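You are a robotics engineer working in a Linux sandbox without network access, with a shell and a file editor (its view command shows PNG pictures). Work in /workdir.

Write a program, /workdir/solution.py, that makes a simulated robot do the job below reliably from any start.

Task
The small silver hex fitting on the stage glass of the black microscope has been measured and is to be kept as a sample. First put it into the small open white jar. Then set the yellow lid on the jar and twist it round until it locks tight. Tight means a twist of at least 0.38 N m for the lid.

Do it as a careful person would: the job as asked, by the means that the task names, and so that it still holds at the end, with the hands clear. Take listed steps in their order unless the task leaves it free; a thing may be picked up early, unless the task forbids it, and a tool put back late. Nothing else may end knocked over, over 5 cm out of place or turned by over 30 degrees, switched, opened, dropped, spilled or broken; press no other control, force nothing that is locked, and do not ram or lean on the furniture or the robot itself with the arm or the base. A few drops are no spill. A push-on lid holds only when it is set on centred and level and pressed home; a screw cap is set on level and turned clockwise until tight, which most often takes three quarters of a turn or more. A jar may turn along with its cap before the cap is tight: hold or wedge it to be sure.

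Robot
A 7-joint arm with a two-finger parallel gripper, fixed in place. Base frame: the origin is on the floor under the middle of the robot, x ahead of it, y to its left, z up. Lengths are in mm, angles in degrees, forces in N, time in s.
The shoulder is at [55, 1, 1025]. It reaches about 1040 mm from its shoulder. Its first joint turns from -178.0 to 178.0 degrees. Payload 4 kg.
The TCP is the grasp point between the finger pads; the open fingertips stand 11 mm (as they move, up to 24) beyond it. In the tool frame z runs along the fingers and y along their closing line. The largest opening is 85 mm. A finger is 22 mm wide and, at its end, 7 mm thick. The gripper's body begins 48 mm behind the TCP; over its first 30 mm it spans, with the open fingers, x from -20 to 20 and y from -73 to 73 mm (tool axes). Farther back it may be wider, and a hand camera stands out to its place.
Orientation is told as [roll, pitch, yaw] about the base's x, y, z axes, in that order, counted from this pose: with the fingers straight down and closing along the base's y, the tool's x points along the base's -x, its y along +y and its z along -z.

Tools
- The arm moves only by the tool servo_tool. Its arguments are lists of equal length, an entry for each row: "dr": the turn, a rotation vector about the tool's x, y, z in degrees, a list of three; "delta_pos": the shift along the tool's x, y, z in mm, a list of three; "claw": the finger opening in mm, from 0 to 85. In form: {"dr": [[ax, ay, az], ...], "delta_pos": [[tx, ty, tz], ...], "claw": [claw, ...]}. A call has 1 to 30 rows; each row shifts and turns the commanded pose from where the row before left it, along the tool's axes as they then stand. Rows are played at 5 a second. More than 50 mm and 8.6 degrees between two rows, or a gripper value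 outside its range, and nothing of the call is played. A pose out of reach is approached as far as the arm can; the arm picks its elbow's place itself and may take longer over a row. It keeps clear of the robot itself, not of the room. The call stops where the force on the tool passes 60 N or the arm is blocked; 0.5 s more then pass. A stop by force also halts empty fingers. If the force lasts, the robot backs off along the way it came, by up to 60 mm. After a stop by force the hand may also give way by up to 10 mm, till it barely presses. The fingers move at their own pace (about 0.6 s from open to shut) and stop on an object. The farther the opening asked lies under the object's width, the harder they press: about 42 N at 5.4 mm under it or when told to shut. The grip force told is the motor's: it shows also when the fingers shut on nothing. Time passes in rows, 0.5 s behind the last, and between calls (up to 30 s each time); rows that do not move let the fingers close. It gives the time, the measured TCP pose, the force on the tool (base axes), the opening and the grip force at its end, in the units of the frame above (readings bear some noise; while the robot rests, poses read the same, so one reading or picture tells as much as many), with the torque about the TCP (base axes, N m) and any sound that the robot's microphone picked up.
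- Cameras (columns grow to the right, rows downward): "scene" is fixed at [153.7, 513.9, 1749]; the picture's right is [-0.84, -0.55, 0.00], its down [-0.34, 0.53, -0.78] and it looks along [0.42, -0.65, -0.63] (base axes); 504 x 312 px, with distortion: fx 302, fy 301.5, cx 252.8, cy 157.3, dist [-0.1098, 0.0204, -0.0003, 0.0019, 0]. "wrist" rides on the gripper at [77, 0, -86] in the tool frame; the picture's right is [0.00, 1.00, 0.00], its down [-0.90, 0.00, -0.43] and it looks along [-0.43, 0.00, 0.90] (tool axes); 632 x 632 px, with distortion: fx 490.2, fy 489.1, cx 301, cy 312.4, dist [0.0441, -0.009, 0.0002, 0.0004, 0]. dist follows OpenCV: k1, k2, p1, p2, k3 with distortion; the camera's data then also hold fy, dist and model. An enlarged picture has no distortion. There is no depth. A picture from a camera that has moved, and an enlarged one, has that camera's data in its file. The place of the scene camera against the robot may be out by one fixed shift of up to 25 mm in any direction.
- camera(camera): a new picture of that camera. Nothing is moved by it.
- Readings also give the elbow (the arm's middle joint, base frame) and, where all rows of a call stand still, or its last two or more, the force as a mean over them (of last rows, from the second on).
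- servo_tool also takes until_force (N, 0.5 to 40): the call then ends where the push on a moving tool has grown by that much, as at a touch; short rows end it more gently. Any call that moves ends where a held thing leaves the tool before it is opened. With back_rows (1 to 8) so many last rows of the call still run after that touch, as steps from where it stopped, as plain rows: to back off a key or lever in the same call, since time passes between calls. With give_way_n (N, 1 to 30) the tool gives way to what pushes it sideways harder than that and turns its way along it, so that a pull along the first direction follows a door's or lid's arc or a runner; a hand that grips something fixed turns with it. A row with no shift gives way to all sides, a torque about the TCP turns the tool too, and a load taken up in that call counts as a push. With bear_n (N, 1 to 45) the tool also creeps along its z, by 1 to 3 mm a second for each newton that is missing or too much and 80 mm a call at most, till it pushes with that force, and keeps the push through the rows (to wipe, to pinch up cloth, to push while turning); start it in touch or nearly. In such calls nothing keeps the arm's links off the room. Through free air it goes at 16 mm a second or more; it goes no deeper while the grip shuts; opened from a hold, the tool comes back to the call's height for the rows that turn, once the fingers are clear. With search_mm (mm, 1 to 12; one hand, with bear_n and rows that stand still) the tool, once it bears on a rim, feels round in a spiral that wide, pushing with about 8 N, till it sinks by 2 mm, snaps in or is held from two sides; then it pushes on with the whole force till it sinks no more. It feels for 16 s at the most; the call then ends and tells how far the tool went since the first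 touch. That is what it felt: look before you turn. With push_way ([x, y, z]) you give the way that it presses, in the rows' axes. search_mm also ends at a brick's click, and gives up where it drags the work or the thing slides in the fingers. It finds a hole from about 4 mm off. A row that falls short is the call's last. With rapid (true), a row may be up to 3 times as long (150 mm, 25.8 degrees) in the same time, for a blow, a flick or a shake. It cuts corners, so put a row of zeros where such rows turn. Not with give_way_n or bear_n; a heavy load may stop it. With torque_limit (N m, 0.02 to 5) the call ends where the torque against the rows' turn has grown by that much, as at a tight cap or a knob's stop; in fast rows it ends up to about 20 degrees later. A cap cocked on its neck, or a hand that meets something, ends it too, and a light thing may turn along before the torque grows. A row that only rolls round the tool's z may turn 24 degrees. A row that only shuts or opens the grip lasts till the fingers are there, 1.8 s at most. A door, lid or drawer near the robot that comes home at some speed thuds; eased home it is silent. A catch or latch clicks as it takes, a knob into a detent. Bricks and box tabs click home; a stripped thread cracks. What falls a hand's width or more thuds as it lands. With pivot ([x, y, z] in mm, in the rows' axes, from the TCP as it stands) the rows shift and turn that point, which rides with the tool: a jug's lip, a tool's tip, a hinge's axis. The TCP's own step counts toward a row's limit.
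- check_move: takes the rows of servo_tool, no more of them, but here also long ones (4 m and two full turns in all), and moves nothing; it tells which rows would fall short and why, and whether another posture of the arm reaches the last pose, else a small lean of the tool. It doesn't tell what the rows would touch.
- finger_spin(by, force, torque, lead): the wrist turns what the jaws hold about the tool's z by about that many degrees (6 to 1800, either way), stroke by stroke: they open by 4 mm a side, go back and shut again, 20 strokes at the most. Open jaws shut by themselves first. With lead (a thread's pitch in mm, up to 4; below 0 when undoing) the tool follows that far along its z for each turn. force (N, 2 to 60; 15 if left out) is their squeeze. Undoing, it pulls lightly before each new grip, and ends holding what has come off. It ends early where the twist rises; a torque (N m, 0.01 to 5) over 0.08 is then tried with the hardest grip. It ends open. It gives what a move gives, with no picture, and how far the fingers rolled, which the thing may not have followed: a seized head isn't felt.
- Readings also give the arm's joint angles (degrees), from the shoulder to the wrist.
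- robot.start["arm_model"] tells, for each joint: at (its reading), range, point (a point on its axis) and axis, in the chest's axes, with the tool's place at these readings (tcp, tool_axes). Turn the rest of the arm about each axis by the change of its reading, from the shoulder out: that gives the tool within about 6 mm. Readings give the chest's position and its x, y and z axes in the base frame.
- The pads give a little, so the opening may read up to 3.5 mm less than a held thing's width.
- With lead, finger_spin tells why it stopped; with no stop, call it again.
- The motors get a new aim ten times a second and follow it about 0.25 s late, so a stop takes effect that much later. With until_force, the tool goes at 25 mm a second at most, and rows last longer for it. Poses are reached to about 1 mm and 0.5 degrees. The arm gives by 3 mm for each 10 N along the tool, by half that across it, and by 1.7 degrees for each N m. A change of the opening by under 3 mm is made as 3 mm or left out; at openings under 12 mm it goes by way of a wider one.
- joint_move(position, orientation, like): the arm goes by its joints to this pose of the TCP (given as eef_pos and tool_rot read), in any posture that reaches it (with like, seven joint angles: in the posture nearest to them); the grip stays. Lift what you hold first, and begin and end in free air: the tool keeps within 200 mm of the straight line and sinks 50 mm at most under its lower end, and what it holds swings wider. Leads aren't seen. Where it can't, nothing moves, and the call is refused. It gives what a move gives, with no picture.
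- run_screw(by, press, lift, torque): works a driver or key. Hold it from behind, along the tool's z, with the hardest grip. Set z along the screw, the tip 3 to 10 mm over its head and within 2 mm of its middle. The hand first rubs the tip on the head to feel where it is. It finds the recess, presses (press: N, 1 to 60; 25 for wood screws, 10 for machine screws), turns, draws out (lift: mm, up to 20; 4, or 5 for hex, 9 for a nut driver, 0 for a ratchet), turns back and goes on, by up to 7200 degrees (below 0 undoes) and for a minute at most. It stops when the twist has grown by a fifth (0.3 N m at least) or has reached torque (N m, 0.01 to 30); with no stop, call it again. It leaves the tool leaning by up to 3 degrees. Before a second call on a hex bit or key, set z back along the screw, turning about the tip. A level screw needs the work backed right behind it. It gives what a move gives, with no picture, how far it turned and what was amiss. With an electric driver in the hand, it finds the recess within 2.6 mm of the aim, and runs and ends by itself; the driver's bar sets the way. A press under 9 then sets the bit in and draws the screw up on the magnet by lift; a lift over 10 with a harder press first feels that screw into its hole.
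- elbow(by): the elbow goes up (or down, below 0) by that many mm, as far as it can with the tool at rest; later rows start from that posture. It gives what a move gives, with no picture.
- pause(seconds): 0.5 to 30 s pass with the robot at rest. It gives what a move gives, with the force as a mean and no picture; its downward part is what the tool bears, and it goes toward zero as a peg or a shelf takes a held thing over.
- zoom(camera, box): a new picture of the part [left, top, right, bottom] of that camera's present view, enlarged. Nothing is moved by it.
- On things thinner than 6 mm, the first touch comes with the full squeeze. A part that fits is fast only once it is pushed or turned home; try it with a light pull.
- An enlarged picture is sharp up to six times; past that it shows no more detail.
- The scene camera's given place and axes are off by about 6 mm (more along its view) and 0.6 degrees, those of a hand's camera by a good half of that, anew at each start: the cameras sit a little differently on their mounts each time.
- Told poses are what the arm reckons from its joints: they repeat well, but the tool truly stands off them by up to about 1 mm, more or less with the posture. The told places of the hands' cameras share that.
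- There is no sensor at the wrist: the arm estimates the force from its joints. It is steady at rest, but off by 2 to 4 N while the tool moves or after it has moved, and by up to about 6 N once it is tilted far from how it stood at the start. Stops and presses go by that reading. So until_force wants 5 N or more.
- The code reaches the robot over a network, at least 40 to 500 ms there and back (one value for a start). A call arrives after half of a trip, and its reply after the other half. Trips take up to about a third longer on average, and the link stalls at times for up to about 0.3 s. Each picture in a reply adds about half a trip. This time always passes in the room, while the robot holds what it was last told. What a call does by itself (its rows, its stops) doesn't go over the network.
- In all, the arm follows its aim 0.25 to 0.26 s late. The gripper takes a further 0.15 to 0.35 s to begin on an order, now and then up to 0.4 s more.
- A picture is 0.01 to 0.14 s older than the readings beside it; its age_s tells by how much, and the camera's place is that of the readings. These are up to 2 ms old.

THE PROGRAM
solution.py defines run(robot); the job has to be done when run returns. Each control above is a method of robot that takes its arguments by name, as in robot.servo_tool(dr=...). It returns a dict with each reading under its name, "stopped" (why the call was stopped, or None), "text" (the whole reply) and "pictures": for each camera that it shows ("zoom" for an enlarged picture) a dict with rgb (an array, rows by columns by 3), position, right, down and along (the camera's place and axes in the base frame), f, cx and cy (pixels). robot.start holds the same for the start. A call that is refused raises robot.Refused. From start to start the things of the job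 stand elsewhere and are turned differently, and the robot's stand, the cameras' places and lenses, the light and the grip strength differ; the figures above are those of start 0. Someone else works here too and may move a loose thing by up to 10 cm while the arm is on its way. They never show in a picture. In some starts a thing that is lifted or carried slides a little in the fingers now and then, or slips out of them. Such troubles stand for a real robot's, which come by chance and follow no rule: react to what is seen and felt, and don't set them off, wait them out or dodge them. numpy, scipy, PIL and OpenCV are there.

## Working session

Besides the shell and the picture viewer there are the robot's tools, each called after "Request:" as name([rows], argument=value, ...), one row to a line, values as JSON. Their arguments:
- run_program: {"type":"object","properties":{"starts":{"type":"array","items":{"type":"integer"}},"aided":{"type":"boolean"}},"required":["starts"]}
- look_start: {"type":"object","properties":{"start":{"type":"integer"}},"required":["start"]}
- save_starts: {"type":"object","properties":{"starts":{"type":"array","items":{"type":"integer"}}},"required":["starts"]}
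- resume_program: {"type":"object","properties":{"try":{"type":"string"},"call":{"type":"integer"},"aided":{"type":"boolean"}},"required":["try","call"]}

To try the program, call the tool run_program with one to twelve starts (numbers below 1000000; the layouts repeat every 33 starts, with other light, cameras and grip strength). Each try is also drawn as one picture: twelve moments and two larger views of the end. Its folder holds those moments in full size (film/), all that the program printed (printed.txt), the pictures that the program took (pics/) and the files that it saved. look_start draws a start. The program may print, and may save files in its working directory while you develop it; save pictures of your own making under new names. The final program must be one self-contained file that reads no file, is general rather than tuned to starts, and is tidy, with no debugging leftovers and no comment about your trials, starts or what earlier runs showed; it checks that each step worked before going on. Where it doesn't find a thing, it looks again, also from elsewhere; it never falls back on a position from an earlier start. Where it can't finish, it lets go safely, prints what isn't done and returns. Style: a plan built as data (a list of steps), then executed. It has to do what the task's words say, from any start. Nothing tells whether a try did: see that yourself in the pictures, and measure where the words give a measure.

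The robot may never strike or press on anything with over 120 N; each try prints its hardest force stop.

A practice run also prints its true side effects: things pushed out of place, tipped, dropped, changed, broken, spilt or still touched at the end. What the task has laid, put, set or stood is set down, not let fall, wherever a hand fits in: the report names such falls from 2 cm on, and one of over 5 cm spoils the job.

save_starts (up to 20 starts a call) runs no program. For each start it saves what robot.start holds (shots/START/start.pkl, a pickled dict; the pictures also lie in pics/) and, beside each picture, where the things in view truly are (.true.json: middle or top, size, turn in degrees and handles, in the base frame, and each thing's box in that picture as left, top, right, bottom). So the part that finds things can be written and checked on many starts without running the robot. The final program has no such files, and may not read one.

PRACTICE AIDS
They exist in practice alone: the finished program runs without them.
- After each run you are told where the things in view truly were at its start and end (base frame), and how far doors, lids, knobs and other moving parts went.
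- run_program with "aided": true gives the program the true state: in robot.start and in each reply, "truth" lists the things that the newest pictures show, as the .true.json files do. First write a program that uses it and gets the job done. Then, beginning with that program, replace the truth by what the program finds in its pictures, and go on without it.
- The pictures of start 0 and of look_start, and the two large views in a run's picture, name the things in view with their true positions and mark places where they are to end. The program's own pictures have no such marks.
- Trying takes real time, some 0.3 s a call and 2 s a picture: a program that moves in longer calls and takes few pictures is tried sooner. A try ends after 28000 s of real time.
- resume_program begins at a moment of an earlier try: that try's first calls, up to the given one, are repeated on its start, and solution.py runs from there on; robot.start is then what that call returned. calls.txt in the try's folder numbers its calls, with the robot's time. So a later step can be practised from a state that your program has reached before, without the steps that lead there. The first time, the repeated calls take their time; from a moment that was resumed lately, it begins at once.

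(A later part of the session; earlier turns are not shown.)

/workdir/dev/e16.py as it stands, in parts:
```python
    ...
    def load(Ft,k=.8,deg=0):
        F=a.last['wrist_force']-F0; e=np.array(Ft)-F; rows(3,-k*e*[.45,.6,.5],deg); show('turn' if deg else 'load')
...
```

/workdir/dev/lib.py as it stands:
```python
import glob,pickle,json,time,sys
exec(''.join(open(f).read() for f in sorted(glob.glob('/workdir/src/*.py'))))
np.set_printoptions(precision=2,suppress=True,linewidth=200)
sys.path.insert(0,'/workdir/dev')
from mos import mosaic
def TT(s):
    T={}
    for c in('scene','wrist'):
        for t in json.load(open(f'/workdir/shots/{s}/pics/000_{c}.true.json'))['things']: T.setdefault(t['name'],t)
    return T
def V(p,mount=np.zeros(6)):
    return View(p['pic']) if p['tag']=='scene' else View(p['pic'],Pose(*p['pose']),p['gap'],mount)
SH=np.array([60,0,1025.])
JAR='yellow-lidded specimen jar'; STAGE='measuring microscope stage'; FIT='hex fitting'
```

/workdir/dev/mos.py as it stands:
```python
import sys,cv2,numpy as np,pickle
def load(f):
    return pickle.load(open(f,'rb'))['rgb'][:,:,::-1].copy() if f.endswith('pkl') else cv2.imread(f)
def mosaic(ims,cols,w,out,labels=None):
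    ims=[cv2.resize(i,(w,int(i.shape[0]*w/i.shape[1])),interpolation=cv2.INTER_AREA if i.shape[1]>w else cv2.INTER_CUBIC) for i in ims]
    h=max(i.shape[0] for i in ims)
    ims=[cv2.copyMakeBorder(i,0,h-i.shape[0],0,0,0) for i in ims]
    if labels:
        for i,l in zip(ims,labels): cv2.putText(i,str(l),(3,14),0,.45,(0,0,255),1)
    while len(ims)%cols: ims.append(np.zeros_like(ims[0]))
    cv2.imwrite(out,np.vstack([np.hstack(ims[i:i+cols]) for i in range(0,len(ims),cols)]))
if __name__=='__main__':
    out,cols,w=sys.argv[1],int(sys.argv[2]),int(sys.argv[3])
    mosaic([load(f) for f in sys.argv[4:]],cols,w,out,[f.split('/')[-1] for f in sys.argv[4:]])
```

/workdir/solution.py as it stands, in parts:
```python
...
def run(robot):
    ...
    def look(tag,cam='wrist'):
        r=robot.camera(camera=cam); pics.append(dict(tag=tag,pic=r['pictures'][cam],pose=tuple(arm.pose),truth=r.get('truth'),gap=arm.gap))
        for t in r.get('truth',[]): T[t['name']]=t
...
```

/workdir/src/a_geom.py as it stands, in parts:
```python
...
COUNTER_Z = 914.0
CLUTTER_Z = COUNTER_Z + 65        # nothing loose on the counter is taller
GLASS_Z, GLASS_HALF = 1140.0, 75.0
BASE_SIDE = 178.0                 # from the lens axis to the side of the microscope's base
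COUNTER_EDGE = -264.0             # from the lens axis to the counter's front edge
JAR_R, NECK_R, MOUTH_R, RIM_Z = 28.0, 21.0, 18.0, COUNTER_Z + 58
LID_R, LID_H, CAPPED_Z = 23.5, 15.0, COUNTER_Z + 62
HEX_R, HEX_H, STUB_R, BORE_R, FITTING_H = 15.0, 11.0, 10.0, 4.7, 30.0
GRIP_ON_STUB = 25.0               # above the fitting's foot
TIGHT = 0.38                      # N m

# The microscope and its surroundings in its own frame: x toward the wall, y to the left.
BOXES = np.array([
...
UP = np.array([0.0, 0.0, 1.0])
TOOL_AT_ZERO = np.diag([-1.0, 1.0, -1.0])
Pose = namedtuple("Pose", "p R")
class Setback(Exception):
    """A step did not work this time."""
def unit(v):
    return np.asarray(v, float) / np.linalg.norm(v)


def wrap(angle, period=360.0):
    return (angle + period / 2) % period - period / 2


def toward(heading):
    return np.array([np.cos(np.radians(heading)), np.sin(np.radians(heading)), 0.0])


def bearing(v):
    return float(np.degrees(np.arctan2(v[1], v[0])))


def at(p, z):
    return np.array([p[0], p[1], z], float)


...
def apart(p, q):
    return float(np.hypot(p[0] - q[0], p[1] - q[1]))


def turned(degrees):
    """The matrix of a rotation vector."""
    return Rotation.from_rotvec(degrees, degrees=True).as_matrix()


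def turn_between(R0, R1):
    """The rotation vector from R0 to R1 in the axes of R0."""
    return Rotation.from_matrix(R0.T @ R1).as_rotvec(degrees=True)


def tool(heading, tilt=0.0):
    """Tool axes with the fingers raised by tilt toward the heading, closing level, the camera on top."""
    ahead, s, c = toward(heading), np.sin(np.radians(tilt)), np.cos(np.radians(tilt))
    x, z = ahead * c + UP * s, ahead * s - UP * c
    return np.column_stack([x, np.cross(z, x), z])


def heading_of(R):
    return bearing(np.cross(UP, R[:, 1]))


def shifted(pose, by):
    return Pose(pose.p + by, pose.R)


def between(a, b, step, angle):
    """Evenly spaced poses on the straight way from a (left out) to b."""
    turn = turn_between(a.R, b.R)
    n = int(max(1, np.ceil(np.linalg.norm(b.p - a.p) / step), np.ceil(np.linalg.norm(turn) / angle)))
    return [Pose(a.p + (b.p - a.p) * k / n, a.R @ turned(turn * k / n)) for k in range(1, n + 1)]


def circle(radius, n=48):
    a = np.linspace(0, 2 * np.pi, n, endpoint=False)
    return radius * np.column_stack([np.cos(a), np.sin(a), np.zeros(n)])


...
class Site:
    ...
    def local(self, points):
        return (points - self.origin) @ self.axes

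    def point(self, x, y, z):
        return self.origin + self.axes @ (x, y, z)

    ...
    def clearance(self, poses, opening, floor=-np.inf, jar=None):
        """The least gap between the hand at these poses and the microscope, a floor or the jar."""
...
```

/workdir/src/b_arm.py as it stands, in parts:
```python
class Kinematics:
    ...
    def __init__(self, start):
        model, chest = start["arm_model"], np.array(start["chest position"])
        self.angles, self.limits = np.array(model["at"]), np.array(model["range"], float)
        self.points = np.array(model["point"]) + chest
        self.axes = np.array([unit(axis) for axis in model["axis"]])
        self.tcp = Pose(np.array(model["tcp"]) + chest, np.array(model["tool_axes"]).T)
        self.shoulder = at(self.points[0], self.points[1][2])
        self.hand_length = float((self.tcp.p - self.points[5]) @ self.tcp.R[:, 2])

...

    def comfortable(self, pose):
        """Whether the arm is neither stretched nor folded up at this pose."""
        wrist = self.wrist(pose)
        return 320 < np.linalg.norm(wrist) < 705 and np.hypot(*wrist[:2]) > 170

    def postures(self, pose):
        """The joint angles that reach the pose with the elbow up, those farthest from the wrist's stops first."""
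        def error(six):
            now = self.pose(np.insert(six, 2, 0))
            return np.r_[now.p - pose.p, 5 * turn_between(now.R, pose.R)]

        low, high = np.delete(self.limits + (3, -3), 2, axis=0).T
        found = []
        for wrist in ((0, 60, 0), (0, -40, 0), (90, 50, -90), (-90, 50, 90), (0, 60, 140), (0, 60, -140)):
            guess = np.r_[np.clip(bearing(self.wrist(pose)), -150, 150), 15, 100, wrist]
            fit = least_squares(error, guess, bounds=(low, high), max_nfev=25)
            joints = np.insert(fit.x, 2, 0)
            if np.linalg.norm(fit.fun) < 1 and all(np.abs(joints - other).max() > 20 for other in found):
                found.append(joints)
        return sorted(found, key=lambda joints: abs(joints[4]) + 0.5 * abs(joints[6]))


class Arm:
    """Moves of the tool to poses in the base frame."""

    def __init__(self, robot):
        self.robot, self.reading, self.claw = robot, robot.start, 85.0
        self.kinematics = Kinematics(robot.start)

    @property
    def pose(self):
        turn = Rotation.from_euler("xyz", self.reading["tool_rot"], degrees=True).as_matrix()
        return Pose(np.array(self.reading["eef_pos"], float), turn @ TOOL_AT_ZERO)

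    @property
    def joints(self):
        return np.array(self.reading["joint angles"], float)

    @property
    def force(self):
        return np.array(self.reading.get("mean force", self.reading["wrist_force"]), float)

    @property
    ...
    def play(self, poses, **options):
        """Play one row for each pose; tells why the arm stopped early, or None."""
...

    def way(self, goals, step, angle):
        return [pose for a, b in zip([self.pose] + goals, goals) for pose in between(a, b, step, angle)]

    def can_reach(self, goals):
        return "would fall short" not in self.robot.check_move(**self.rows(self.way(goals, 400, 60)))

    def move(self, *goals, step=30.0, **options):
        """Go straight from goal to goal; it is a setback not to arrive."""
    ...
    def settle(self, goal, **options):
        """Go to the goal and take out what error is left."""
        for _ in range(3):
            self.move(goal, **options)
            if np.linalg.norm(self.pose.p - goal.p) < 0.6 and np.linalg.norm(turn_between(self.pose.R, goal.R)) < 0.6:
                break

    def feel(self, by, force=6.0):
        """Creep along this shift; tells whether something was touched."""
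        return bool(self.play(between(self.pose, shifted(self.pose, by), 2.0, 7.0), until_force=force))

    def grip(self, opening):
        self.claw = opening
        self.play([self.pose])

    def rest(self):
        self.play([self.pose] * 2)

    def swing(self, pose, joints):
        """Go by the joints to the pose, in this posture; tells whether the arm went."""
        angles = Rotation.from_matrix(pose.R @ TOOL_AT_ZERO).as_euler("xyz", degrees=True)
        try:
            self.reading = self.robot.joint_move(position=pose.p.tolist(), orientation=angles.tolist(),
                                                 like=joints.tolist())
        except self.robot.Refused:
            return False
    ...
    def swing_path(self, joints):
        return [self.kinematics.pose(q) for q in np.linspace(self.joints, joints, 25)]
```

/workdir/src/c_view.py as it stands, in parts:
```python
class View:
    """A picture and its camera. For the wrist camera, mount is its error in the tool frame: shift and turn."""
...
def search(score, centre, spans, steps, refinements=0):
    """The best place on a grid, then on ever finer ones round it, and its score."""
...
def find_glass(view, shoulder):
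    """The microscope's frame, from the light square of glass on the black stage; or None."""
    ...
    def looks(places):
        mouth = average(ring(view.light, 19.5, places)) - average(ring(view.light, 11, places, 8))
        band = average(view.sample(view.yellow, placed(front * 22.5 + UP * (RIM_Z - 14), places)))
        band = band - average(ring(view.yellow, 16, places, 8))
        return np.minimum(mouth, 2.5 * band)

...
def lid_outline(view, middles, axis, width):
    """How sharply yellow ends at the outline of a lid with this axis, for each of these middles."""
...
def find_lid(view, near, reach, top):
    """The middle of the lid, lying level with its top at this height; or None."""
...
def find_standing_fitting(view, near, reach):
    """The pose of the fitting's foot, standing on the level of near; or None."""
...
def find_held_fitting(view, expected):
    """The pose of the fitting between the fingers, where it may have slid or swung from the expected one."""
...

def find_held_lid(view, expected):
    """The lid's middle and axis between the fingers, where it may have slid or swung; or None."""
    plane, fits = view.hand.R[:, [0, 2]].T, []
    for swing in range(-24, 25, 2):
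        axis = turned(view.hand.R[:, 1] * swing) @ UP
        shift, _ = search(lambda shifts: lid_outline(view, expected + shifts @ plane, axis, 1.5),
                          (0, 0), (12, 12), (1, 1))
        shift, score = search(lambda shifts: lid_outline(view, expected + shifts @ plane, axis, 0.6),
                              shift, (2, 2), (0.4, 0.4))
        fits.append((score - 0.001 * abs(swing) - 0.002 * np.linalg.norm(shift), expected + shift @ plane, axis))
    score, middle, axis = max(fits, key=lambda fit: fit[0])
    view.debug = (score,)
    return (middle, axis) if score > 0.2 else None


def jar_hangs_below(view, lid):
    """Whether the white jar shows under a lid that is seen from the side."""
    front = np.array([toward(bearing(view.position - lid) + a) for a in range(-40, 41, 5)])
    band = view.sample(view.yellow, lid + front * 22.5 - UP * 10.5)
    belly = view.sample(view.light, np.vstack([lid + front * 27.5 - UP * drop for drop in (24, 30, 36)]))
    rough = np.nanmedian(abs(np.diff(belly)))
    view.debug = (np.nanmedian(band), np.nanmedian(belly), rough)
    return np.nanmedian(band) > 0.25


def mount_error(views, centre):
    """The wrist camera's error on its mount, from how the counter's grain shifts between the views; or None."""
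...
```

View /workdir/pics/m.png

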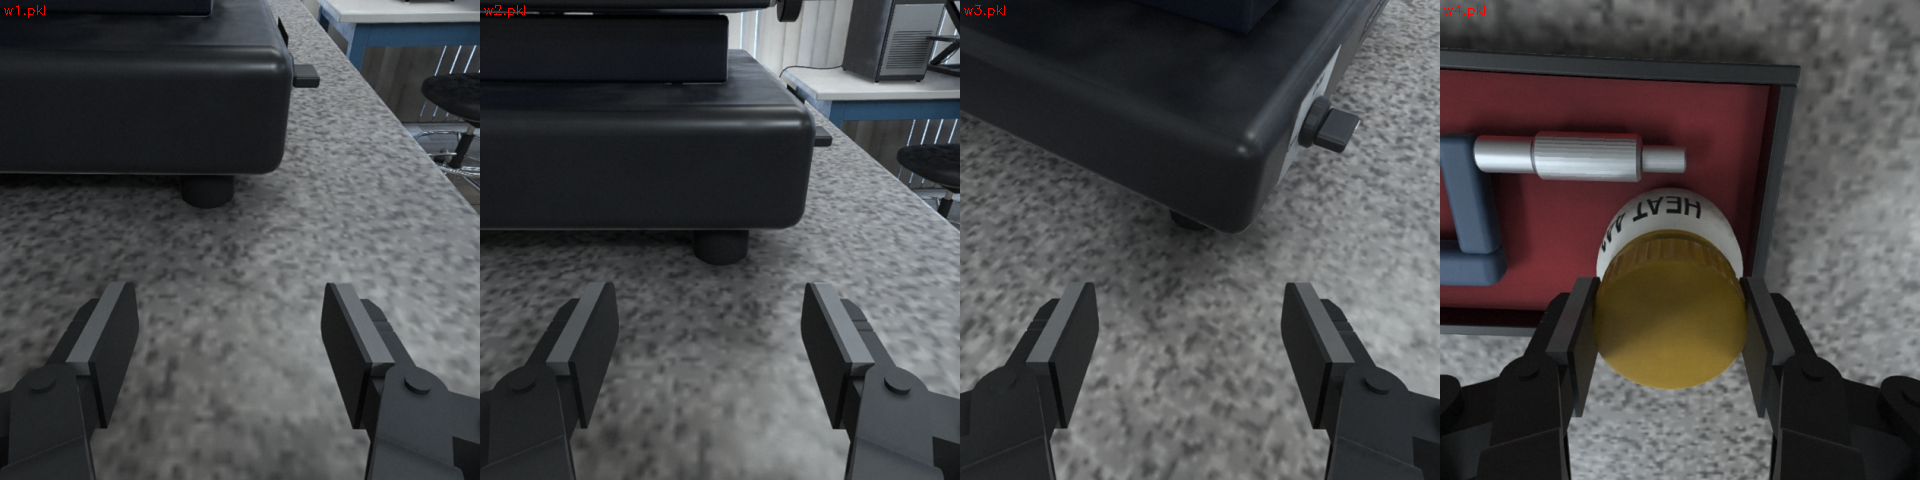

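```bash
cd /workdir && python - <<'E'
import re
b=open('src/b_arm.py').read()
old=b[b.index('    def comfortable'):b.index('    def postures')]
new='''    def ease(self, pose):
        """Up to 1 where the arm holds this pose freely; below 0 where it is stretched, folded or locked straight."""
        wrist = self.wrist(pose)
        far, out = np.linalg.norm(wrist), np.hypot(*wrist[:2])
        sag = np.arccos(np.clip((far ** 2 + self.forearm ** 2 - self.upper_arm ** 2) / (2 * far * self.forearm), -1, 1))
        pitch = np.arctan2(wrist[2], out) - sag
        forearm = toward(bearing(wrist)) * np.cos(pitch) + UP * np.sin(pitch)
        bend = np.degrees(np.arccos(forearm @ pose.R[:, 2]))
        slack = self.upper_arm + self.forearm - far
        return min(1, (far - 270) / 80, (slack - 8) / 70, (out - 120) / 80, (bend - 10) / 25, (114 - bend) / 12)

'''
b=b.replace(old,new)
b=b.replace('''        self.hand_length =''','''        self.upper_arm = float(np.linalg.norm(self.points[3] - self.points[1]))
        self.forearm = float(np.linalg.norm(self.points[5] - self.points[3]))
        self.hand_length =''')
b=b.replace('''    def way(self, goals, step, angle):
        return [pose for a, b in zip([self.pose] + goals, goals) for pose in between(a, b, step, angle)]

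    def can_reach(self, goals):
        return "would fall short" not in self.robot.check_move(**self.rows(self.way(goals, 400, 60)))
''','''    def can_reach(self, goals):
        return "would fall short" not in self.robot.check_move(**self.rows(along([self.pose] + goals, 400, 60)))
''')
b=b.replace('''    @property
    def gap(self):''','''    @property
    def torque(self):
        return np.array(self.reading["ft_torque"], float)

    @property
    def gap(self):''')
b=b.replace('''    def rest(self):
        self.play([self.pose] * 2)
''','''    def rest(self):
        self.play([self.pose] * 2)

    def unload(self):
        """Give way to what the tool presses on, so that nothing springs when the fingers open."""
        for _ in range(3):
            if np.linalg.norm(self.force) > 6:
                force = self.pose.R.T @ self.force
                self.play(between(self.pose, shifted(self.pose, self.pose.R @ (force * GIVE)), 4.0, 7.0))
''')
open('src/b_arm.py','w').write(b)
a=open('src/a_geom.py').read()
a=a.replace('''def circle(radius''','''def along(corners, step, angle):
    return [pose for a, b in zip(corners, corners[1:]) for pose in between(a, b, step, angle)]


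def moved_with(hand, then, thing):
    """Where a thing is that lay so when the hand, which has held it since, was at the pose then."""
    turn = hand.R @ then.R.T
    return Pose(hand.p + turn @ (thing.p - then.p), turn @ thing.R)


def standing(hand, thing, place):
    """The pose of the hand that stands the thing in it upright at this place."""
    turn = Rotation.align_vectors([UP], [thing.R[:, 2]])[0].as_matrix()
    return Pose(place + turn @ (hand.p - thing.p), turn @ hand.R)


def circle(radius''')
a=a.replace('''TIGHT = 0.38                      # N m
''','''TIGHT = 0.38                      # N m
GIVE = np.array([0.15, 0.15, 0.3])    # mm for each N along the tool's axes
''')
open('src/a_geom.py','w').write(a)
c=open('src/c_view.py').read()
old=c[c.index('def find_held_lid'):c.index('def jar_hangs_below')]
new='''def find_held_lid(view, expected):
    """The pose of the lid's middle between the fingers, where it may have slid or swung; or None."""
    plane, fits = view.hand.R[:, [0, 2]].T, []
    for swing in range(-24, 25, 2):
        axes = turned(view.hand.R[:, 1] * swing) @ expected.R

        def outline(width):
            return lambda shifts: lid_outline(view, expected.p + shifts @ plane, axes[:, 2], width)

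        shift, _ = search(outline(1.5), (0, 0), (12, 12), (1, 1))
        shift, score = search(outline(0.6), shift, (2, 2), (0.4, 0.4))
        fits.append((score - 0.001 * abs(swing) - 0.002 * np.linalg.norm(shift),
                     Pose(expected.p + shift @ plane, axes)))
    score, pose = max(fits, key=lambda fit: fit[0])
    view.debug = (score,)
    return pose if score > 0.2 else None


'''
c=c.replace(old,new)
open('src/c_view.py','w').write(c)
E
cat > src/d_job.py <<'E'


def hand_at(point, heading, tilt, beyond):
    """The pose that has this point between the fingers, so far beyond the TCP."""
    R = tool(heading, tilt)
    return Pose(point - beyond * R[:, 2], R)


def drawn_back(pose, back, up=0.0):
    return shifted(pose, UP * up - toward(heading_of(pose.R)) * back)


class Rover:
    """Gets the hand about the microscope, and looks."""

    def __init__(self, robot):
        self.robot, self.arm = robot, Arm(robot)
        self.kinematics = self.arm.kinematics
        self.site, self.mount = None, np.zeros(6)

    def look(self):
        self.arm.rest()
        self.arm.reading = self.robot.camera(camera="wrist")
        return View(self.arm.reading["pictures"]["wrist"], self.arm.pose, self.arm.gap, self.mount)

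    def azimuth(self, point):
        return bearing(point - self.kinematics.shoulder)

    def merit(self, poses, opening, floor=-np.inf, jar=None):
        """Up to 1 where these poses are easy for the arm and leave room round the hand; below 0 where they fail."""
        ease = min(map(self.kinematics.ease, poses))
        return ease if ease < 0 else min(ease, (self.site.clearance(poses, opening, floor, jar) - 3) / 17)

    def best(self, plans, opening, floor=-np.inf, jar=None):
        """The best of these plans, each a cost and a list of poses."""
        rated = [(self.merit(poses, opening, floor, jar), cost, poses) for cost, poses in plans]
        rated = [(merit - cost, poses) for merit, cost, poses in rated if merit > 0]
        if not rated:
            raise Setback("there is no room for the hand")
        return max(rated, key=lambda plan: plan[0])[1]

    def vantage(self, target, distance, aside=0, tilt=20):
        """A pose that aims the camera at the target, from about this side and tilt."""
        plans = []
        for turn, lean in itertools.product(range(-60, 61, 15), range(-20, 31, 10)):
            R = tool(self.azimuth(target) + aside + turn, tilt + lean)
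            pose = Pose(target - R @ (CAMERA + distance * CAMERA_AIM), R)
            plans.append((0.004 * abs(turn) + 0.012 * abs(lean), [pose]))
        return self.best(plans, 85, CLUTTER_Z + 15)[0]

    def hub(self, azimuth, tilt=55):
        """A pose near the robot and high up, clear of the room wherever the microscope stands."""
        return Pose(at(self.kinematics.shoulder + toward(azimuth) * 370, 1300), tool(azimuth, tilt))

    def aloft(self, pose):
        """The pose lifted above the stage and drawn away from the lens."""
        out = at(pose.p - self.site.origin, 0)
        return Pose(at(self.site.origin + unit(out) * max(np.linalg.norm(out), 260), max(pose.p[2], 1220)), pose.R)

    def is_clear(self, poses):
        """Whether the hand has room on this way, or as much as at its ends."""
        if self.site is None:
            return True
        opening = round(self.arm.gap)
        ends = self.site.clearance([self.arm.pose, poses[-1]], opening, CLUTTER_Z)
        return self.site.clearance(poses, opening, CLUTTER_Z) > min(25, ends - 3)

    def swing(self, goal):
        return any(self.is_clear(self.arm.swing_path(joints)) and self.arm.swing(goal, joints)
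                   for joints in self.kinematics.postures(goal)[:2])

    def carry(self, goal):
        """Go to the goal on straight lines, round the microscope."""
        here = self.arm.pose
        top = max(here.p[2], goal.p[2])
        above = [Pose(at(pose.p, top), pose.R) for pose in (here, goal)]
        for route in ([goal], above + [goal], [self.aloft(here), goal], [self.aloft(here), self.aloft(goal), goal]):
            if self.is_clear(along([here] + route, 20, 8)) and self.arm.can_reach(route):
                return self.arm.move(*route)
        raise Setback("there is no clear way for the hand")

    def go(self, goal):
        """Bring the empty hand to a pose in free air, in a posture that suits the pose."""
        if self.swing(goal):
            return
        self.carry(self.aloft(self.arm.pose))
        if self.swing(goal):
            return
        above = self.aloft(goal)
        if not (self.swing(above) or self.swing(self.hub(self.azimuth(goal.p))) and self.swing(above)):
            raise Setback("there is no clear way for the arm")
        self.carry(goal)

    def views(self, targets, distance, tilt):
        """Pictures of one target after the other, and then of each from other sides."""
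        for aside, target in itertools.product((-25, 35, -80), targets):
            try:
                self.go(self.vantage(target, distance, aside, tilt))
            except Setback:
                continue
            yield self.look(), target

    def search_counter(self, name, find, guess):
        """Look for a thing where it was last seen, then all over the counter."""
        spots = [self.site.point(x, y, COUNTER_Z) for x, y in COUNTER_SPOTS]
        for view, spot in self.views(spots if guess is None else [guess] + spots, 260, 15):
            found = find(view, spot, 220)
            if found is not None:
                return found
        raise Setback(f"the {name} is not to be seen")


def find_loose_lid(view, near, reach):
    return find_lid(view, near, reach, COUNTER_Z + LID_H)


def find_capped_jar(view, near, reach):
    lid = find_lid(view, near, reach, CAPPED_Z)
    return None if lid is None else at(lid, RIM_Z)


class Job(Rover):
    """The steps of the job, and what is known of the things."""

    def __init__(self, robot):
        super().__init__(robot)
        self.jar = self.jar_home = self.lid = None
        self.capped = False
        self.held = None

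    def find_microscope(self):
        self.arm.move(Pose(at(self.arm.pose.p, max(self.arm.pose.p[2], 1200)), self.arm.pose.R))
        shoulder = self.kinematics.shoulder
        for azimuth in (-15, -55, 25, 65, -95, -35, 5, 45):
            first = self.swing(self.hub(azimuth, 65)) and find_glass(self.look(), shoulder)
            if not first:
                continue
            dip = np.degrees(np.arctan2(1410 - GLASS_Z, apart(first.origin, shoulder) - 330))
            facing = self.hub(self.azimuth(first.origin), np.clip(108 - dip, 50, 78))
            second = self.swing(facing) and find_glass(self.look(), shoulder)
            if second and apart(first.origin, second.origin) < 60:
                self.site = second
                return
        raise Setback("the microscope is not to be seen")

    def survey_counter(self):
        """Calibrate the wrist camera on the counter's grain, and find the jar and the lid."""
        centre, views = self.site.point(*COUNTER_SPOTS[0], COUNTER_Z), []
        for distance, aside, tilt in ((390, 0, 50), (300, -60, 35), (260, 0, 0), (300, 60, 15), (300, -110, 10)):
            try:
                self.go(self.vantage(centre, distance, aside, tilt))
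                views.append(self.look())
            except Setback:
                continue
        mount = mount_error(views, centre)
        if mount is None:
            raise Setback("the views of the counter do not agree")
        self.mount = mount

        def first_seen(find):
            return next((found for found in (find(view, centre, 280) for view in views[::-1]) if found is not None), None)

        self.lid, self.jar = first_seen(find_loose_lid), first_seen(find_jar)
        if self.lid is None:
            self.lid = self.search_counter("lid", find_loose_lid, None)
        if self.jar is None:
            self.jar = self.search_counter("jar", find_jar, None)

    # Holding things

    def take(self, thing, narrowest, widest, name):
        """Shut the fingers on a thing with this pose."""
        self.arm.grip(0)
        if not narrowest < self.arm.gap < widest:
            raise Setback(f"the fingers did not shut on the {name}")
        self.hold(thing)

    def hold(self, thing):
        self.held = (self.arm.pose, thing)

    @property
    def thing(self):
        """The pose of what the hand holds."""
        return moved_with(self.arm.pose, *self.held)

    def release(self, opening):
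        self.arm.unload()
        self.arm.grip(opening)
        self.held = None

    # The jar

    def spot_jar(self, view):
        """Update the jar's place from a view; tells whether it stands about where it was thought to."""
        find = find_capped_jar if self.capped else find_jar
        found = find(view, self.jar, 20)
        if found is None:
            found = find(view, self.jar, 130)
        if found is None:
            self.jar = self.search_counter("jar", find, self.jar)
            return False
        shift, self.jar = apart(found, self.jar), found
        return shift < 12

    def side_holds(self, place, heading):
        """Plans to bring the jar to this place from above or take it there, by its top, about this heading."""
        for skew in range(15, 136, 10):
            pose = hand_at(at(place, SIDE_GRIP_Z), self.site.yaw - 90 + skew, SIDE_TILT, 14)
            cost = 0.004 * abs(wrap(heading_of(pose.R) - heading))
            yield cost, [drawn_back(pose, 60, 60), drawn_back(pose, 60), shifted(pose, UP * LIFT), pose]

    def take_jar(self):
        heading = self.site.yaw - 90 + STROKE[0]
        for _ in range(4):
            above, behind, _, grasp = self.best(self.side_holds(self.jar, heading), 66)
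            self.arm.claw = 66
            if np.linalg.norm(self.arm.pose.p - behind.p) > 70:
                self.go(above)
                if not self.spot_jar(self.look()):
                    continue
            self.arm.move(behind, until_force=10)
            if self.spot_jar(self.look()):
                break
            self.arm.move(shifted(self.arm.pose, UP * 60))
        else:
            raise Setback("the jar does not stay in its place")
        if self.jar_home is None:
            self.jar_home = self.jar
        self.arm.settle(hand_at(at(self.jar, SIDE_GRIP_Z), heading_of(grasp.R), SIDE_TILT, 14), until_force=10)
        self.take(Pose(at(self.jar, SIDE_GRIP_Z), np.eye(3)), 38, 50, "jar")

    def bring_jar(self, pose):
        """Carry the jar low over the counter until it hangs just above this pose's place."""
        self.arm.move(shifted(self.arm.pose, UP * LIFT), shifted(pose, UP * LIFT), shifted(pose, UP * 4), step=20)

    def set_jar_down(self):
        if not self.arm.feel(-UP * 14):
            raise Setback("the jar did not come to stand")
        self.jar = at(self.thing.p, RIM_Z)
        self.release(62)

    def move_jar(self, place):
        self.take_jar()
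        self.bring_jar(self.best(self.side_holds(place, heading_of(self.arm.pose.R)), 66)[-1])
        self.set_jar_down()
        self.arm.move(drawn_back(self.arm.pose, 60), drawn_back(self.arm.pose, 60, 60))
        if not self.spot_jar(self.look()):
            raise Setback("the jar does not stand where it was set")

    def room_to_turn(self, place):
        """The merit of turning the hand round and round above a jar at this place."""
        poses = [Pose(at(place, z), tool(heading)) for heading in range(0, 360, 30) for z in (982, 1025)]
        return self.merit(poses, 62)

    def make_room(self):
        """Stand the jar where the hand can turn above it, if it cannot where it stands."""
        if self.room_to_turn(self.jar) > 0.3:
            return
        places = [self.site.point(x, y, RIM_Z) for x in range(-215, -60, 25) for y in range(260, 420, 25)]

        def worth(place):
            way = np.linspace(self.jar, place, 12)
            free = min(apart(point, self.lid) for point in way)
            return min(self.room_to_turn(place), (free - 55) / 60) - 0.001 * apart(place, self.jar)

        self.move_jar(max(places, key=worth))

    # The fitting

    def find_fitting(self):
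        glass = at(self.site.origin, GLASS_Z)
        self.arm.claw = 85
        for view, _ in self.views([glass], 280, 65):
            site = find_glass(view, self.kinematics.shoulder)
            if site and apart(site.origin, glass) < 30 and abs(wrap(site.yaw - self.site.yaw)) < 10:
                self.site = site
            for reach in (95, 200):
                fitting = find_standing_fitting(view, glass, reach)
                if fitting:
                    return fitting
        raise Setback("the fitting is not to be seen")

    def drop_plans(self, start, tilt):
        """Plans to go from this pose to the jar's mouth with the fitting."""
        for turn in range(-60, 91, 15):
            mouth = hand_at(self.jar + UP * (GRIP_ON_STUB - SINK), heading_of(start.R) + turn, tilt, 15)
            sight = drawn_back(mouth, 20, 45)
            over = Pose(at(sight.p, start.p[2]), sight.R)
            yield 0.002 * abs(turn), along([start, over, sight], 70, 20) + [over, sight, mouth]

    def take_fitting(self):
        fitting = self.find_fitting()
        self.arm.claw = 45
        for _ in range(4):
            stub, plans = fitting.p + UP * GRIP_ON_STUB, []
            for aside, tilt in itertools.product(range(-90, 61, 10), range(50, 76, 5)):
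                grasp = hand_at(stub, self.azimuth(stub) + aside, tilt, 15)
                poses = [drawn_back(grasp, 130, 30), drawn_back(grasp, 50, 5), shifted(grasp, UP * 12), grasp]
                plans.append((0.002 * abs(aside + 50) + 0.5 * (aside > 0) + 0.01 * abs(tilt - 62), poses))
            standby, behind, _, grasp = self.best(plans, 45)
            self.go(standby)
            self.arm.move(behind)
            seen = find_standing_fitting(self.look(), fitting.p, 12)
            if seen:
                break
            self.arm.move(standby)
            fitting = self.find_fitting()
        else:
            raise Setback("the fitting does not stay in its place")
        self.arm.settle(shifted(grasp, seen.p - fitting.p), until_force=8)
        self.take(seen, 17, 24, "fitting")
        self.arm.move(shifted(self.arm.pose, UP * 12))
        self.see_fitting(self.look())

    def see_fitting(self, view):
        fitting = find_held_fitting(view, self.thing) if self.arm.gap > 15 else None
        if fitting is None:
            raise Setback("the fitting is not between the fingers")
        self.hold(fitting)

    def bottle_fitting(self):
        self.take_fitting()
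        tilt = np.degrees(np.arccos(-self.arm.pose.R[2, 2]))
        self.arm.move(drawn_back(self.arm.pose, 70, 12))
        for _ in range(4):
            over, sight, _ = self.best(self.drop_plans(self.arm.pose, tilt), 22)[-3:]
            self.arm.move(over, sight)
            view = self.look()
            self.see_fitting(view)
            if not self.spot_jar(view):
                continue
            self.arm.settle(standing(self.arm.pose, self.thing, self.jar + UP * 8))
            self.see_fitting(self.look())
            self.arm.settle(standing(self.arm.pose, self.thing, self.jar + UP * 6))
            if not self.arm.feel(-UP * (self.thing.p[2] - RIM_Z + SINK)):
                break
            self.arm.move(shifted(self.arm.pose, UP * 25))
        else:
            raise Setback("the fitting does not go into the jar's mouth")
        self.release(32)
        self.arm.move(shifted(self.arm.pose, UP * 70))
        self.arm.claw = 62
        self.go(self.vantage(at(self.jar, COUNTER_Z), 230, 0, 0))
        self.spot_jar(self.look())

    # The lid

    def upright_plans(self, place, z, heading):
        """Plans to come down on a place with the fingers straight down, having seen it from just beside."""
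        for turn in range(-150, 151, 15):
            pose = Pose(at(place, z), tool(self.azimuth(place) + turn))
            cost = 0.002 * abs(wrap(heading_of(pose.R) - heading))
            yield cost, [Pose(at(drawn_back(pose, 45).p, 1030), pose.R), pose]

    def take_lid(self):
        self.arm.claw = 62
        for _ in range(4):
            plans = self.upright_plans(self.lid, LID_GRIP_Z, self.azimuth(self.lid))
            sight, grasp = self.best(plans, 62, jar=self.jar)
            self.go(sight)
            seen = find_loose_lid(self.look(), self.lid, 130)
            if seen is not None and apart(seen, self.lid) < 12:
                break
            self.lid = self.search_counter("lid", find_loose_lid, self.lid) if seen is None else seen
        else:
            raise Setback("the lid does not stay in its place")
        self.lid = seen
        self.arm.move(Pose(at(seen, 975), grasp.R))
        self.look()
        self.arm.settle(Pose(at(seen, LID_GRIP_Z), grasp.R), until_force=8)
        self.take(Pose(seen, np.eye(3)), 43, 50, "lid")
        self.arm.move(Pose(at(seen, 1030), grasp.R))

    def see_lid(self, view):
        lid = find_held_lid(view, self.thing) if self.arm.gap > 40 else None
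        if lid is None:
            raise Setback("the lid is not between the fingers")
        self.hold(lid)

    def set_lid_on(self):
        self.take_lid()
        for _ in range(4):
            self.carry(self.best(self.upright_plans(self.jar, 985, heading_of(self.arm.pose.R)), 48)[0])
            view = self.look()
            self.see_lid(view)
            if not self.spot_jar(view):
                continue
            self.arm.settle(standing(self.arm.pose, self.thing, self.jar + UP * (LID_H / 2 + 6)))
            self.see_lid(self.look())
            self.arm.settle(standing(self.arm.pose, self.thing, self.jar + UP * (LID_H / 2 + 4)))
            if self.arm.feel(-UP * 20) and self.thing.p[2] < RIM_Z + 2:
                self.capped = True
                return
            self.arm.move(shifted(self.arm.pose, UP * 30))
        raise Setback("the lid does not go over the jar's neck")

    def roll(self, degrees, **options):
        """Turn the tool clockwise about its own axis."""
        start, rows = self.arm.pose, int(abs(degrees) / 15) + 1
        return self.arm.play([Pose(start.p, start.R @ turned(UP * degrees * k / rows)) for k in range(1, rows + 1)],
                             **options)

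    def run_lid_down(self):
        total = 0
        while True:
            stroke = min(self.arm.joints[6] + 160, THREAD - total)
            self.roll(stroke, bear_n=25 if total < 300 else 42)
            total += stroke
            self.jar = at(self.arm.pose.p, RIM_Z)
            self.release(62)
            if total >= THREAD:
                break
            self.roll(-min(160 - self.arm.joints[6], THREAD - total + 5))
            self.arm.settle(Pose(at(self.jar, 983), tool(heading_of(self.arm.pose.R))))
            self.take(Pose(self.jar, np.eye(3)), 43, 50, "lid")
        self.arm.move(shifted(self.arm.pose, UP * 70))

    def wedge_holds(self):
        """Plans for a stroke at the side of the microscope's base: beside it, at its start and at its end."""
        for x in range(-105, -49, 5):
            poses = [hand_at(self.site.point(x, BASE_SIDE + JAR_R + off, SIDE_GRIP_Z), self.site.yaw - 90 + skew,
                             SIDE_TILT, 14) for off, skew in ((22, STROKE[0]), (0, STROKE[0]), (0, STROKE[1]))]
            yield 0.005 * abs(x + 70), poses

    def twist(self):
        """Press the jar into the corner between the counter and the base and turn the lid; tells the twist."""
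        arm, axes = self.arm, self.site.axes
        arm.rest()
        level, tare, twists = arm.pose.R, arm.force, []

        def press(share, turn):
            missing = WEDGE_FORCE * share - (arm.force - tare) @ axes
            R = arm.pose.R @ turned(0.8 * turn_between(arm.pose.R, turned(-UP * turn) @ level))
            lid = self.thing.p - axes @ (0.8 * missing * WEDGE_GIVE)
            goal = Pose(lid + R @ arm.pose.R.T @ (arm.pose.p - self.thing.p), R)
            if arm.play(between(arm.pose, goal, 4.0, 2.0) + [goal] * 2):
                raise Setback("the wedged jar pushed back too hard")
            return arm.torque[2] + np.cross(arm.pose.p - self.thing.p, arm.force - tare)[2] / 1000

        free = [press(0, 0)]
        if not (arm.feel(-axes[:, 1] * 36) and arm.feel(-UP * 12)):
            raise Setback("the jar does not bear on the base and the counter")
        for share in (0.35, 0.65, 0.95, 1, 1):
            press(share, 0)
        sweep = STROKE[0] - STROKE[1]
        for turn in np.linspace(0, sweep, 6)[1:]:
            twists.append(press(1, turn))
        for share in (0.4, 0, 0):
            press(share, sweep)
        arm.move(shifted(arm.pose, axes @ (0, 22, 4)))
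        free.append(press(0, sweep))
        return np.median(twists[-3:]) - np.mean(free)

    def tighten_lid(self):
        twists = []
        while len(twists) < 3:
            self.take_jar()
            self.bring_jar(self.best(self.wedge_holds(), 0)[0])
            twists.append(self.twist())
            self.set_jar_down()
            print("twist", twists)

    def put_jar_back(self):
        x, y, _ = self.site.local(self.jar_home)
        self.move_jar(self.site.point(max(x, COUNTER_EDGE + 42), max(y, BASE_SIDE + JAR_R + 14), RIM_Z))

    def let_go(self):
        """Set down what the hand holds, open it and lift it clear."""
        self.arm.unload()
        if self.held and self.arm.gap > 15:
            self.arm.feel(-UP * 300)
        self.release(min(85, self.arm.gap + 16))
        self.arm.play(between(self.arm.pose, drawn_back(self.arm.pose, 30, 30), 10, 7), until_force=15)


Step = namedtuple("Step", "name action")

PLAN = [
    Step("find the microscope", Job.find_microscope),
    Step("find the jar and the lid", Job.survey_counter),
    Step("make room round the jar", Job.make_room),
    Step("put the fitting into the jar", Job.bottle_fitting),
    Step("set the lid on the jar", Job.set_lid_on),
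    Step("run the lid down its thread", Job.run_lid_down),
    Step("twist the lid tight", Job.tighten_lid),
    Step("put the jar back", Job.put_jar_back),
]


def run(robot):
    job = Job(robot)
    for done, step in enumerate(PLAN):
        for _ in range(ATTEMPTS):
            try:
                step.action(job)
                break
            except (Setback, robot.Refused) as setback:
                print(f"{step.name}: {setback}")
                job.let_go()
        else:
            print("Not done: " + "; ".join(left.name for left in PLAN[done:]))
            return
    print("The fitting is in the jar and the lid is tight.")
E
python - <<'E'
a=open('/workdir/src/a_geom.py').read()
a=a.replace('''GRIP_ON_STUB = 25.0               # above the fitting's foot
TIGHT = 0.38                      # N m
GIVE = np.array([0.15, 0.15, 0.3])    # mm for each N along the tool's axes
''','''COUNTER_SPOTS = [(-110, 400), (-110, 620), (-140, 260), (90, 420), (-140, 820)]     # in the microscope's frame

# The hand.
CAMERA, CAMERA_AIM = np.array([77.0, 0.0, -86.0]), np.array([-0.43, 0.0, 0.90])
GIVE = np.array([0.15, 0.15, 0.3])            # mm for each N along the tool's axes

# How things are handled.
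GRIP_ON_STUB = 25.0               # above the fitting's foot
SINK = 9.0                        # how deep the fitting's foot is in the jar's mouth when the fingers open
LID_GRIP_Z = COUNTER_Z + 22
SIDE_GRIP_Z, SIDE_TILT, LIFT = COUNTER_Z + 56.5, 70.0, 20.0
THREAD = 760.0                    # a turn that finds the thread's start and runs the lid down it
STROKE = (33.0, 15.0)             # the hand's heading off square to the base's side, before and after a twist
WEDGE_FORCE = np.array([12.0, 35.0, 35.0])    # on the hand, in the microscope's frame
WEDGE_GIVE = np.array([0.45, 0.6, 0.5])       # mm for each N
TIGHT = 0.38                      # N m
ATTEMPTS = 3
''')
open('/workdir/src/a_geom.py','w').write(a)
E
cat > dev/harness.py <<'E'


import pickle, sys, time, traceback
_run = run
ATTEMPTS = 1
def run(robot):
    sys.stdout = open('log.txt', 'w', buffering=1)
    np.set_printoptions(precision=1, suppress=True, linewidth=220)
    pics, T, G = [], {}, globals()
    short = {'hex fitting': 'fit', 'yellow-lidded specimen jar': 'jar', 'lid': 'lid'}
    def who(n=3):
        return '<'.join(f.name for f in traceback.extract_stack()[::-1] if f.name not in ('who', 'call', 'look', 'play', '<genexpr>', 'wrapped', 'run', '<module>'))[:70]
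    def note(r):
        for t in r.get('truth') or []: T[t['name']] = t
    def truth(r):
        out = []
        d = {short[t['name']]: t for t in r.get('truth') or [] if t['name'] in short}
        for n, t in d.items(): out.append(f"{n}{[int(v) for v in t['centre']]}y{t.get('yaw'):.0f}t{t.get('tilt')}")
        if 'jar' in d and 'lid' in d and d['lid']['centre'][2] > 950: out.append(f"REL {wrap(d['lid']['yaw'] - d['jar']['yaw']):.0f}")
        return ' '.join(out)
    note(robot.start); print('start', truth(robot.start))
    class Spy:
        start, Refused, n = robot.start, robot.Refused, 0
        def __getattr__(s, name):
            def call(**kw):
                Spy.n += 1
                try: r = getattr(robot, name)(**kw)
                except robot.Refused as e:
                    print(Spy.n, name, 'REFUSED', str(e)[:150], who()); raise
                if name == 'check_move':
                    if 'would fall short' in r: print(Spy.n, 'check_move SHORT', r['text'][:200].replace('\n', ' '), who())
                elif name == 'camera':
                    note(r); print(Spy.n, f'PIC {len(pics)}', who(), '|', truth(r))
                    R = Rotation.from_euler('xyz', r['tool_rot'], degrees=True).as_matrix() @ TOOL_AT_ZERO
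                    pics.append(dict(tag=who(), pic=r['pictures'][kw['camera']], pose=(np.array(r['eef_pos']), R), truth=r.get('truth'), gap=r['finger_gap'], mount=job[0].mount if job else None, finds=[]))
                else:
                    R = Rotation.from_euler('xyz', r['tool_rot'], degrees=True).as_matrix() @ TOOL_AT_ZERO
                    extra = [l for l in r['text'].split('\n') if l.split(':')[0] not in ('t', 'eef_pos', 'tool_rot', 'wrist_force', 'mean force', 'ft_torque', 'finger_gap', 'finger_force', 'joint angles', 'elbow', 'chest position', 'chest axes', "joints allow a turn about the tool's z of")]
                    print(Spy.n, f"t{r['t']:.0f}", name[:5], who().split('<')[:2], np.array(r['eef_pos']), f"h{heading_of(R):.1f} t{np.degrees(np.arccos(np.clip(-R[2,2],-1,1))):.1f} r{np.degrees(R[2,1]):.1f}", 'F', np.array(r['wrist_force']), 'Tz', r['ft_torque'][2], 'g', r['finger_gap'], r['finger_force'], 'q', np.round(r['joint angles']).astype(int), ' '.join(extra)[:130])
                return r
            return call
    def spy(name):
        f = G[name]
        def wrapped(view, *a):
            t = time.process_time(); r = f(view, *a); v = view[0] if isinstance(view, list) else view
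            s = r if not isinstance(r, (Pose, Site)) else (r.origin, round(r.yaw, 1)) if isinstance(r, Site) else (r.p, 'axis', np.degrees(r.R[:2, 2]))
            print('   ', name, s, [round(float(x), 2) for x in getattr(v, 'debug', ())], f'{time.process_time() - t:.1f}s')
            if pics: pics[-1]['finds'].append((name, tuple(r) if isinstance(r, Pose) else (r.origin, r.yaw) if isinstance(r, Site) else r, [tuple(x) if isinstance(x, Pose) else x for x in a]))
            return r
        G[name] = wrapped
    for name in [n for n in G if n.startswith('find_') and n not in ('find_loose_lid', 'find_capped_jar')] + ['mount_error']: spy(name)
    job = []; init = Job.__init__
    def keep(self, r): init(self, r); job.append(self)
    Job.__init__ = keep
    try: _run(Spy())
    except Exception: traceback.print_exc(file=sys.stdout)
    finally: pickle.dump((pics, T), open('pics.pkl', 'wb'))
E
cat > dev/mk.sh <<'E'
cd /workdir; cat src/*.py "$@" > solution.py; python -m pyflakes solution.py 2>/dev/null; python -c "import ast;ast.parse(open('solution.py').read())"
E
sh dev/mk.sh dev/harness.py
```

```text
(no output)
```

Request:
run_program(starts=[0], aided=true)

```text
start 0: the program ran to its end; ended at 11 s after 4 calls; force stops 0; side effects: none; picture: runs/024_start0/film.png
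truly, at the start (base frame, mm): hex fitting middle [668.0, -235.0, 1155.0], turned 179.0 degrees; yellow-lidded specimen jar middle [479.0, 144.0, 943.0], turned 160.0 degrees; measuring microscope lamp dial middle [541.0, -90.0, 978.0], turned to 180.0 degrees (shut 0.0, open 180.0); lid middle [550.0, 220.0, 921.0], turned -90.0 degrees; measuring microscope stage middle [690.0, -201.0, 1114.0], slid to 0.0 (shut -20.0, open 20.0); measuring microscope cross slide middle [689.0, -200.0, 1062.0], slid to 0.0 (shut -20.0, open 20.0)
truly, at the end (base frame, mm): hex fitting middle [668.0, -235.0, 1155.0], turned 179.0 degrees; yellow-lidded specimen jar middle [479.0, 144.0, 943.0], turned 160.0 degrees; measuring microscope front feed screw middle [524.0, -263.0, 1062.0], turned to 0.0 degrees (shut -3600.0, open 3600.0); measuring microscope lamp dial middle [541.0, -90.0, 978.0], turned to 180.0 degrees (shut 0.0, open 180.0); measuring microscope stage middle [690.0, -201.0, 1114.0], slid to 0.0 (shut -20.0, open 20.0); measuring microscope head middle [735.0, -200.0, 1423.0], slid to 10.0 (shut 0.0, open 40.0); measuring microscope cross slide middle [689.0, -200.0, 1062.0], slid to 0.0 (shut -20.0, open 20.0)
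truly, parts that move: measuring microscope lamp dial turns from 0 (shut) to 180 (open) degrees: 180 at the start, 180 to 180 on the way, 180 at the end; measuring microscope stage slides from -20 (shut) to 20 (open) mm: 0 at the start, 0 to 0 on the way, 0 at the end; measuring microscope cross slide slides from -20 (shut) to 20 (open) mm: 0 at the start, 0 to 0 on the way, 0 at the end; measuring microscope head slides from 0 (shut) to 40 (open) mm: 10 at the start, 10 to 10 on the way, 10 at the end; measuring microscope front feed screw turns from -3600 (shut) to 3600 (open) degrees: 0 at the start, 0 to 0 on the way, 0 at the end
```

```bash
cd /workdir && cat runs/024_start0/log.txt
```

```text
start fit[668, -235, 1155]y179t0 jar[479, 144, 943]y160t0 lid[550, 220, 921]y-90t0
1 t1 servo ['move', 'find_microscope'] [ 370.5   43.8 1200.6] h-179.9 t0.2 r0.0 F [ 0.4 -0.6  1.3] Tz -0.07 g 85.1 0.0 q [-106  -23  -74   76  -23  109 -155] 
2 t10 joint ['swing', 'swing'] [ 417.   -95.9 1300.2] h-15.0 t64.8 r-0.1 F [-0.6 -1.  -1.1] Tz 0.09 g 85.1 0.3 q [-15 -32   0 113   0  34   0] 
3 t11 servo ['rest', 'find_microscope'] [ 417.2  -96.  1300. ] h-15.0 t64.7 r-0.1 F [-0.5 -1.1 -1.2] Tz 0.1 g 85.1 0.0 q [-15 -32   0 113   0  34   0] 
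4 PIC 0 find_microscope<_run_code<_run_module_as_main | fit[668, -235, 1155]y179t0 jar[479, 144, 943]y160t0
Traceback (most recent call last):
  File "solution.py", line 1202, in run
    try: _run(Spy())
         ~~~~^^^^^^^
  File "solution.py", line 1139, in run
    step.action(job)
    ~~~~~~~~~~~^^^^^
  File "solution.py", line 779, in find_microscope
    first = self.swing(self.hub(azimuth, 65)) and find_glass(self.look(), shoulder)
                                                             ~~~~~~~~~^^
  File "solution.py", line 667, in look
    self.arm.reading = self.robot.camera(camera="wrist")
                       ~~~~~~~~~~~~~~~~~^^^^^^^^^^^^^^^^
  File "solution.py", line 1181, in call
    R = Rotation.from_euler('xyz', r['tool_rot'], degrees=True).as_matrix() @ TOOL_AT_ZERO
                                   ~^^^^^^^^^^^^
KeyError: 'tool_rot'
```

```bash
cd /workdir && wc -l src/*.py; cat > solution.py <<'E'
def run(robot):
    r=robot.camera(camera='wrist'); print({k:(v if k!='pictures' else {c:{a:b for a,b in p.items() if a!='rgb'} for c,p in v.items()}) for k,v in r.items()})
E
```

```text
  203 src/a_geom.py
  145 src/b_arm.py
  296 src/c_view.py
  503 src/d_job.py
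 1147 total
```

Request:
run_program(starts=[0])

```text
start 0: the program ran to its end; ended at 0 s after 1 calls; force stops 0; side effects: none; picture: runs/025_start0/film.png
truly, at the start (base frame, mm): hex fitting middle [668.0, -235.0, 1155.0], turned 179.0 degrees; yellow-lidded specimen jar middle [479.0, 144.0, 943.0], turned 160.0 degrees; measuring microscope lamp dial middle [541.0, -90.0, 978.0], turned to 180.0 degrees (shut 0.0, open 180.0); lid middle [550.0, 220.0, 921.0], turned -90.0 degrees; measuring microscope stage middle [690.0, -201.0, 1114.0], slid to 0.0 (shut -20.0, open 20.0); measuring microscope cross slide middle [689.0, -200.0, 1062.0], slid to 0.0 (shut -20.0, open 20.0)
truly, at the end (base frame, mm): hex fitting middle [668.0, -235.0, 1155.0], turned 179.0 degrees; yellow-lidded specimen jar middle [479.0, 144.0, 943.0], turned 160.0 degrees; measuring microscope lamp dial middle [541.0, -90.0, 978.0], turned to 180.0 degrees (shut 0.0, open 180.0); lid middle [550.0, 220.0, 921.0], turned -90.0 degrees; measuring microscope stage middle [690.0, -201.0, 1114.0], slid to 0.0 (shut -20.0, open 20.0); measuring microscope cross slide middle [689.0, -200.0, 1062.0], slid to 0.0 (shut -20.0, open 20.0)
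truly, parts that move: measuring microscope lamp dial turns from 0 (shut) to 180 (open) degrees: 180 at the start, 180 to 180 on the way, 180 at the end; measuring microscope stage slides from -20 (shut) to 20 (open) mm: 0 at the start, 0 to 0 on the way, 0 at the end; measuring microscope cross slide slides from -20 (shut) to 20 (open) mm: 0 at the start, 0 to 0 on the way, 0 at the end
{'stopped': None, 'text': 'taken', 'taken': '', 'pictures': {'wrist': {'position': array([ 293.7,   43.2, 1214.9]), 'right': array([-1.2e-03,  1.0e+00,  1.0e-04]), 'down': array([0.9007, 0.001 , 0.4345]), 'along': array([ 4.345e-01,  6.000e-04, -9.007e-01]), 'f': 490.2, 'cx': 301.0, 'cy': 312.4, 'fy': 489.1, 'dist': array([ 0.0441, -0.009 ,  0.0002,  0.0004,  0.    ]), 'model': 'radial', 'age_s': 0.016}}}
```

```bash
cd /workdir && python - <<'E'
exec(open('/workdir/dev/lib.py').read())
o=[]
for s in range(33):
    d=pickle.load(open(f'shots/{s}/start.pkl','rb')); p=d['pictures']['wrist']
    R=Rotation.from_euler('xyz',d['tool_rot'],degrees=True).as_matrix()@TOOL_AT_ZERO
    o.append(np.r_[R.T@(p['position']-d['eef_pos']),R.T@p['along'],p['f'],d['eef_pos']])
o=np.array(o); print(o.min(0),o.max(0),sep='\n')
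E
python - <<'E'
s=open('/workdir/src/d_job.py').read()
s=s.replace('''        self.arm.reading = self.robot.camera(camera="wrist")
        return View(self.arm.reading["pictures"]["wrist"], self.arm.pose, self.arm.gap, self.mount)''','''        return View(self.robot.camera(camera="wrist")["pictures"]["wrist"], self.arm.pose, self.arm.gap, self.mount)''')
open('/workdir/src/d_job.py','w').write(s)
h=open('/workdir/dev/harness.py').read()
h=h.replace('''                    R = Rotation.from_euler('xyz', r['tool_rot'], degrees=True).as_matrix() @ TOOL_AT_ZERO
                    pics.append''','''                    pics.append''').replace("pose=(np.array(r['eef_pos']), R)","pose=tuple(job[0].arm.pose)").replace("gap=r['finger_gap'], mount","gap=job[0].arm.gap, mount")
h=h.replace("'run', '<module>'","'run', '<module>', '_run_code', '_run_module_as_main'").replace("who().split('<')[:2]","'<'.join(who().split('<')[:3])")
open('/workdir/dev/harness.py','w').write(h)
E
sh dev/mk.sh dev/harness.py
```

```text
[  75.85   -0.4   -86.2    -0.43   -0.      0.9   490.2   369.9  -124.9  1128.6 ]
[  77.6     0.88  -83.67   -0.43    0.      0.9   490.2   498.3   292.3  1129.8 ]
```

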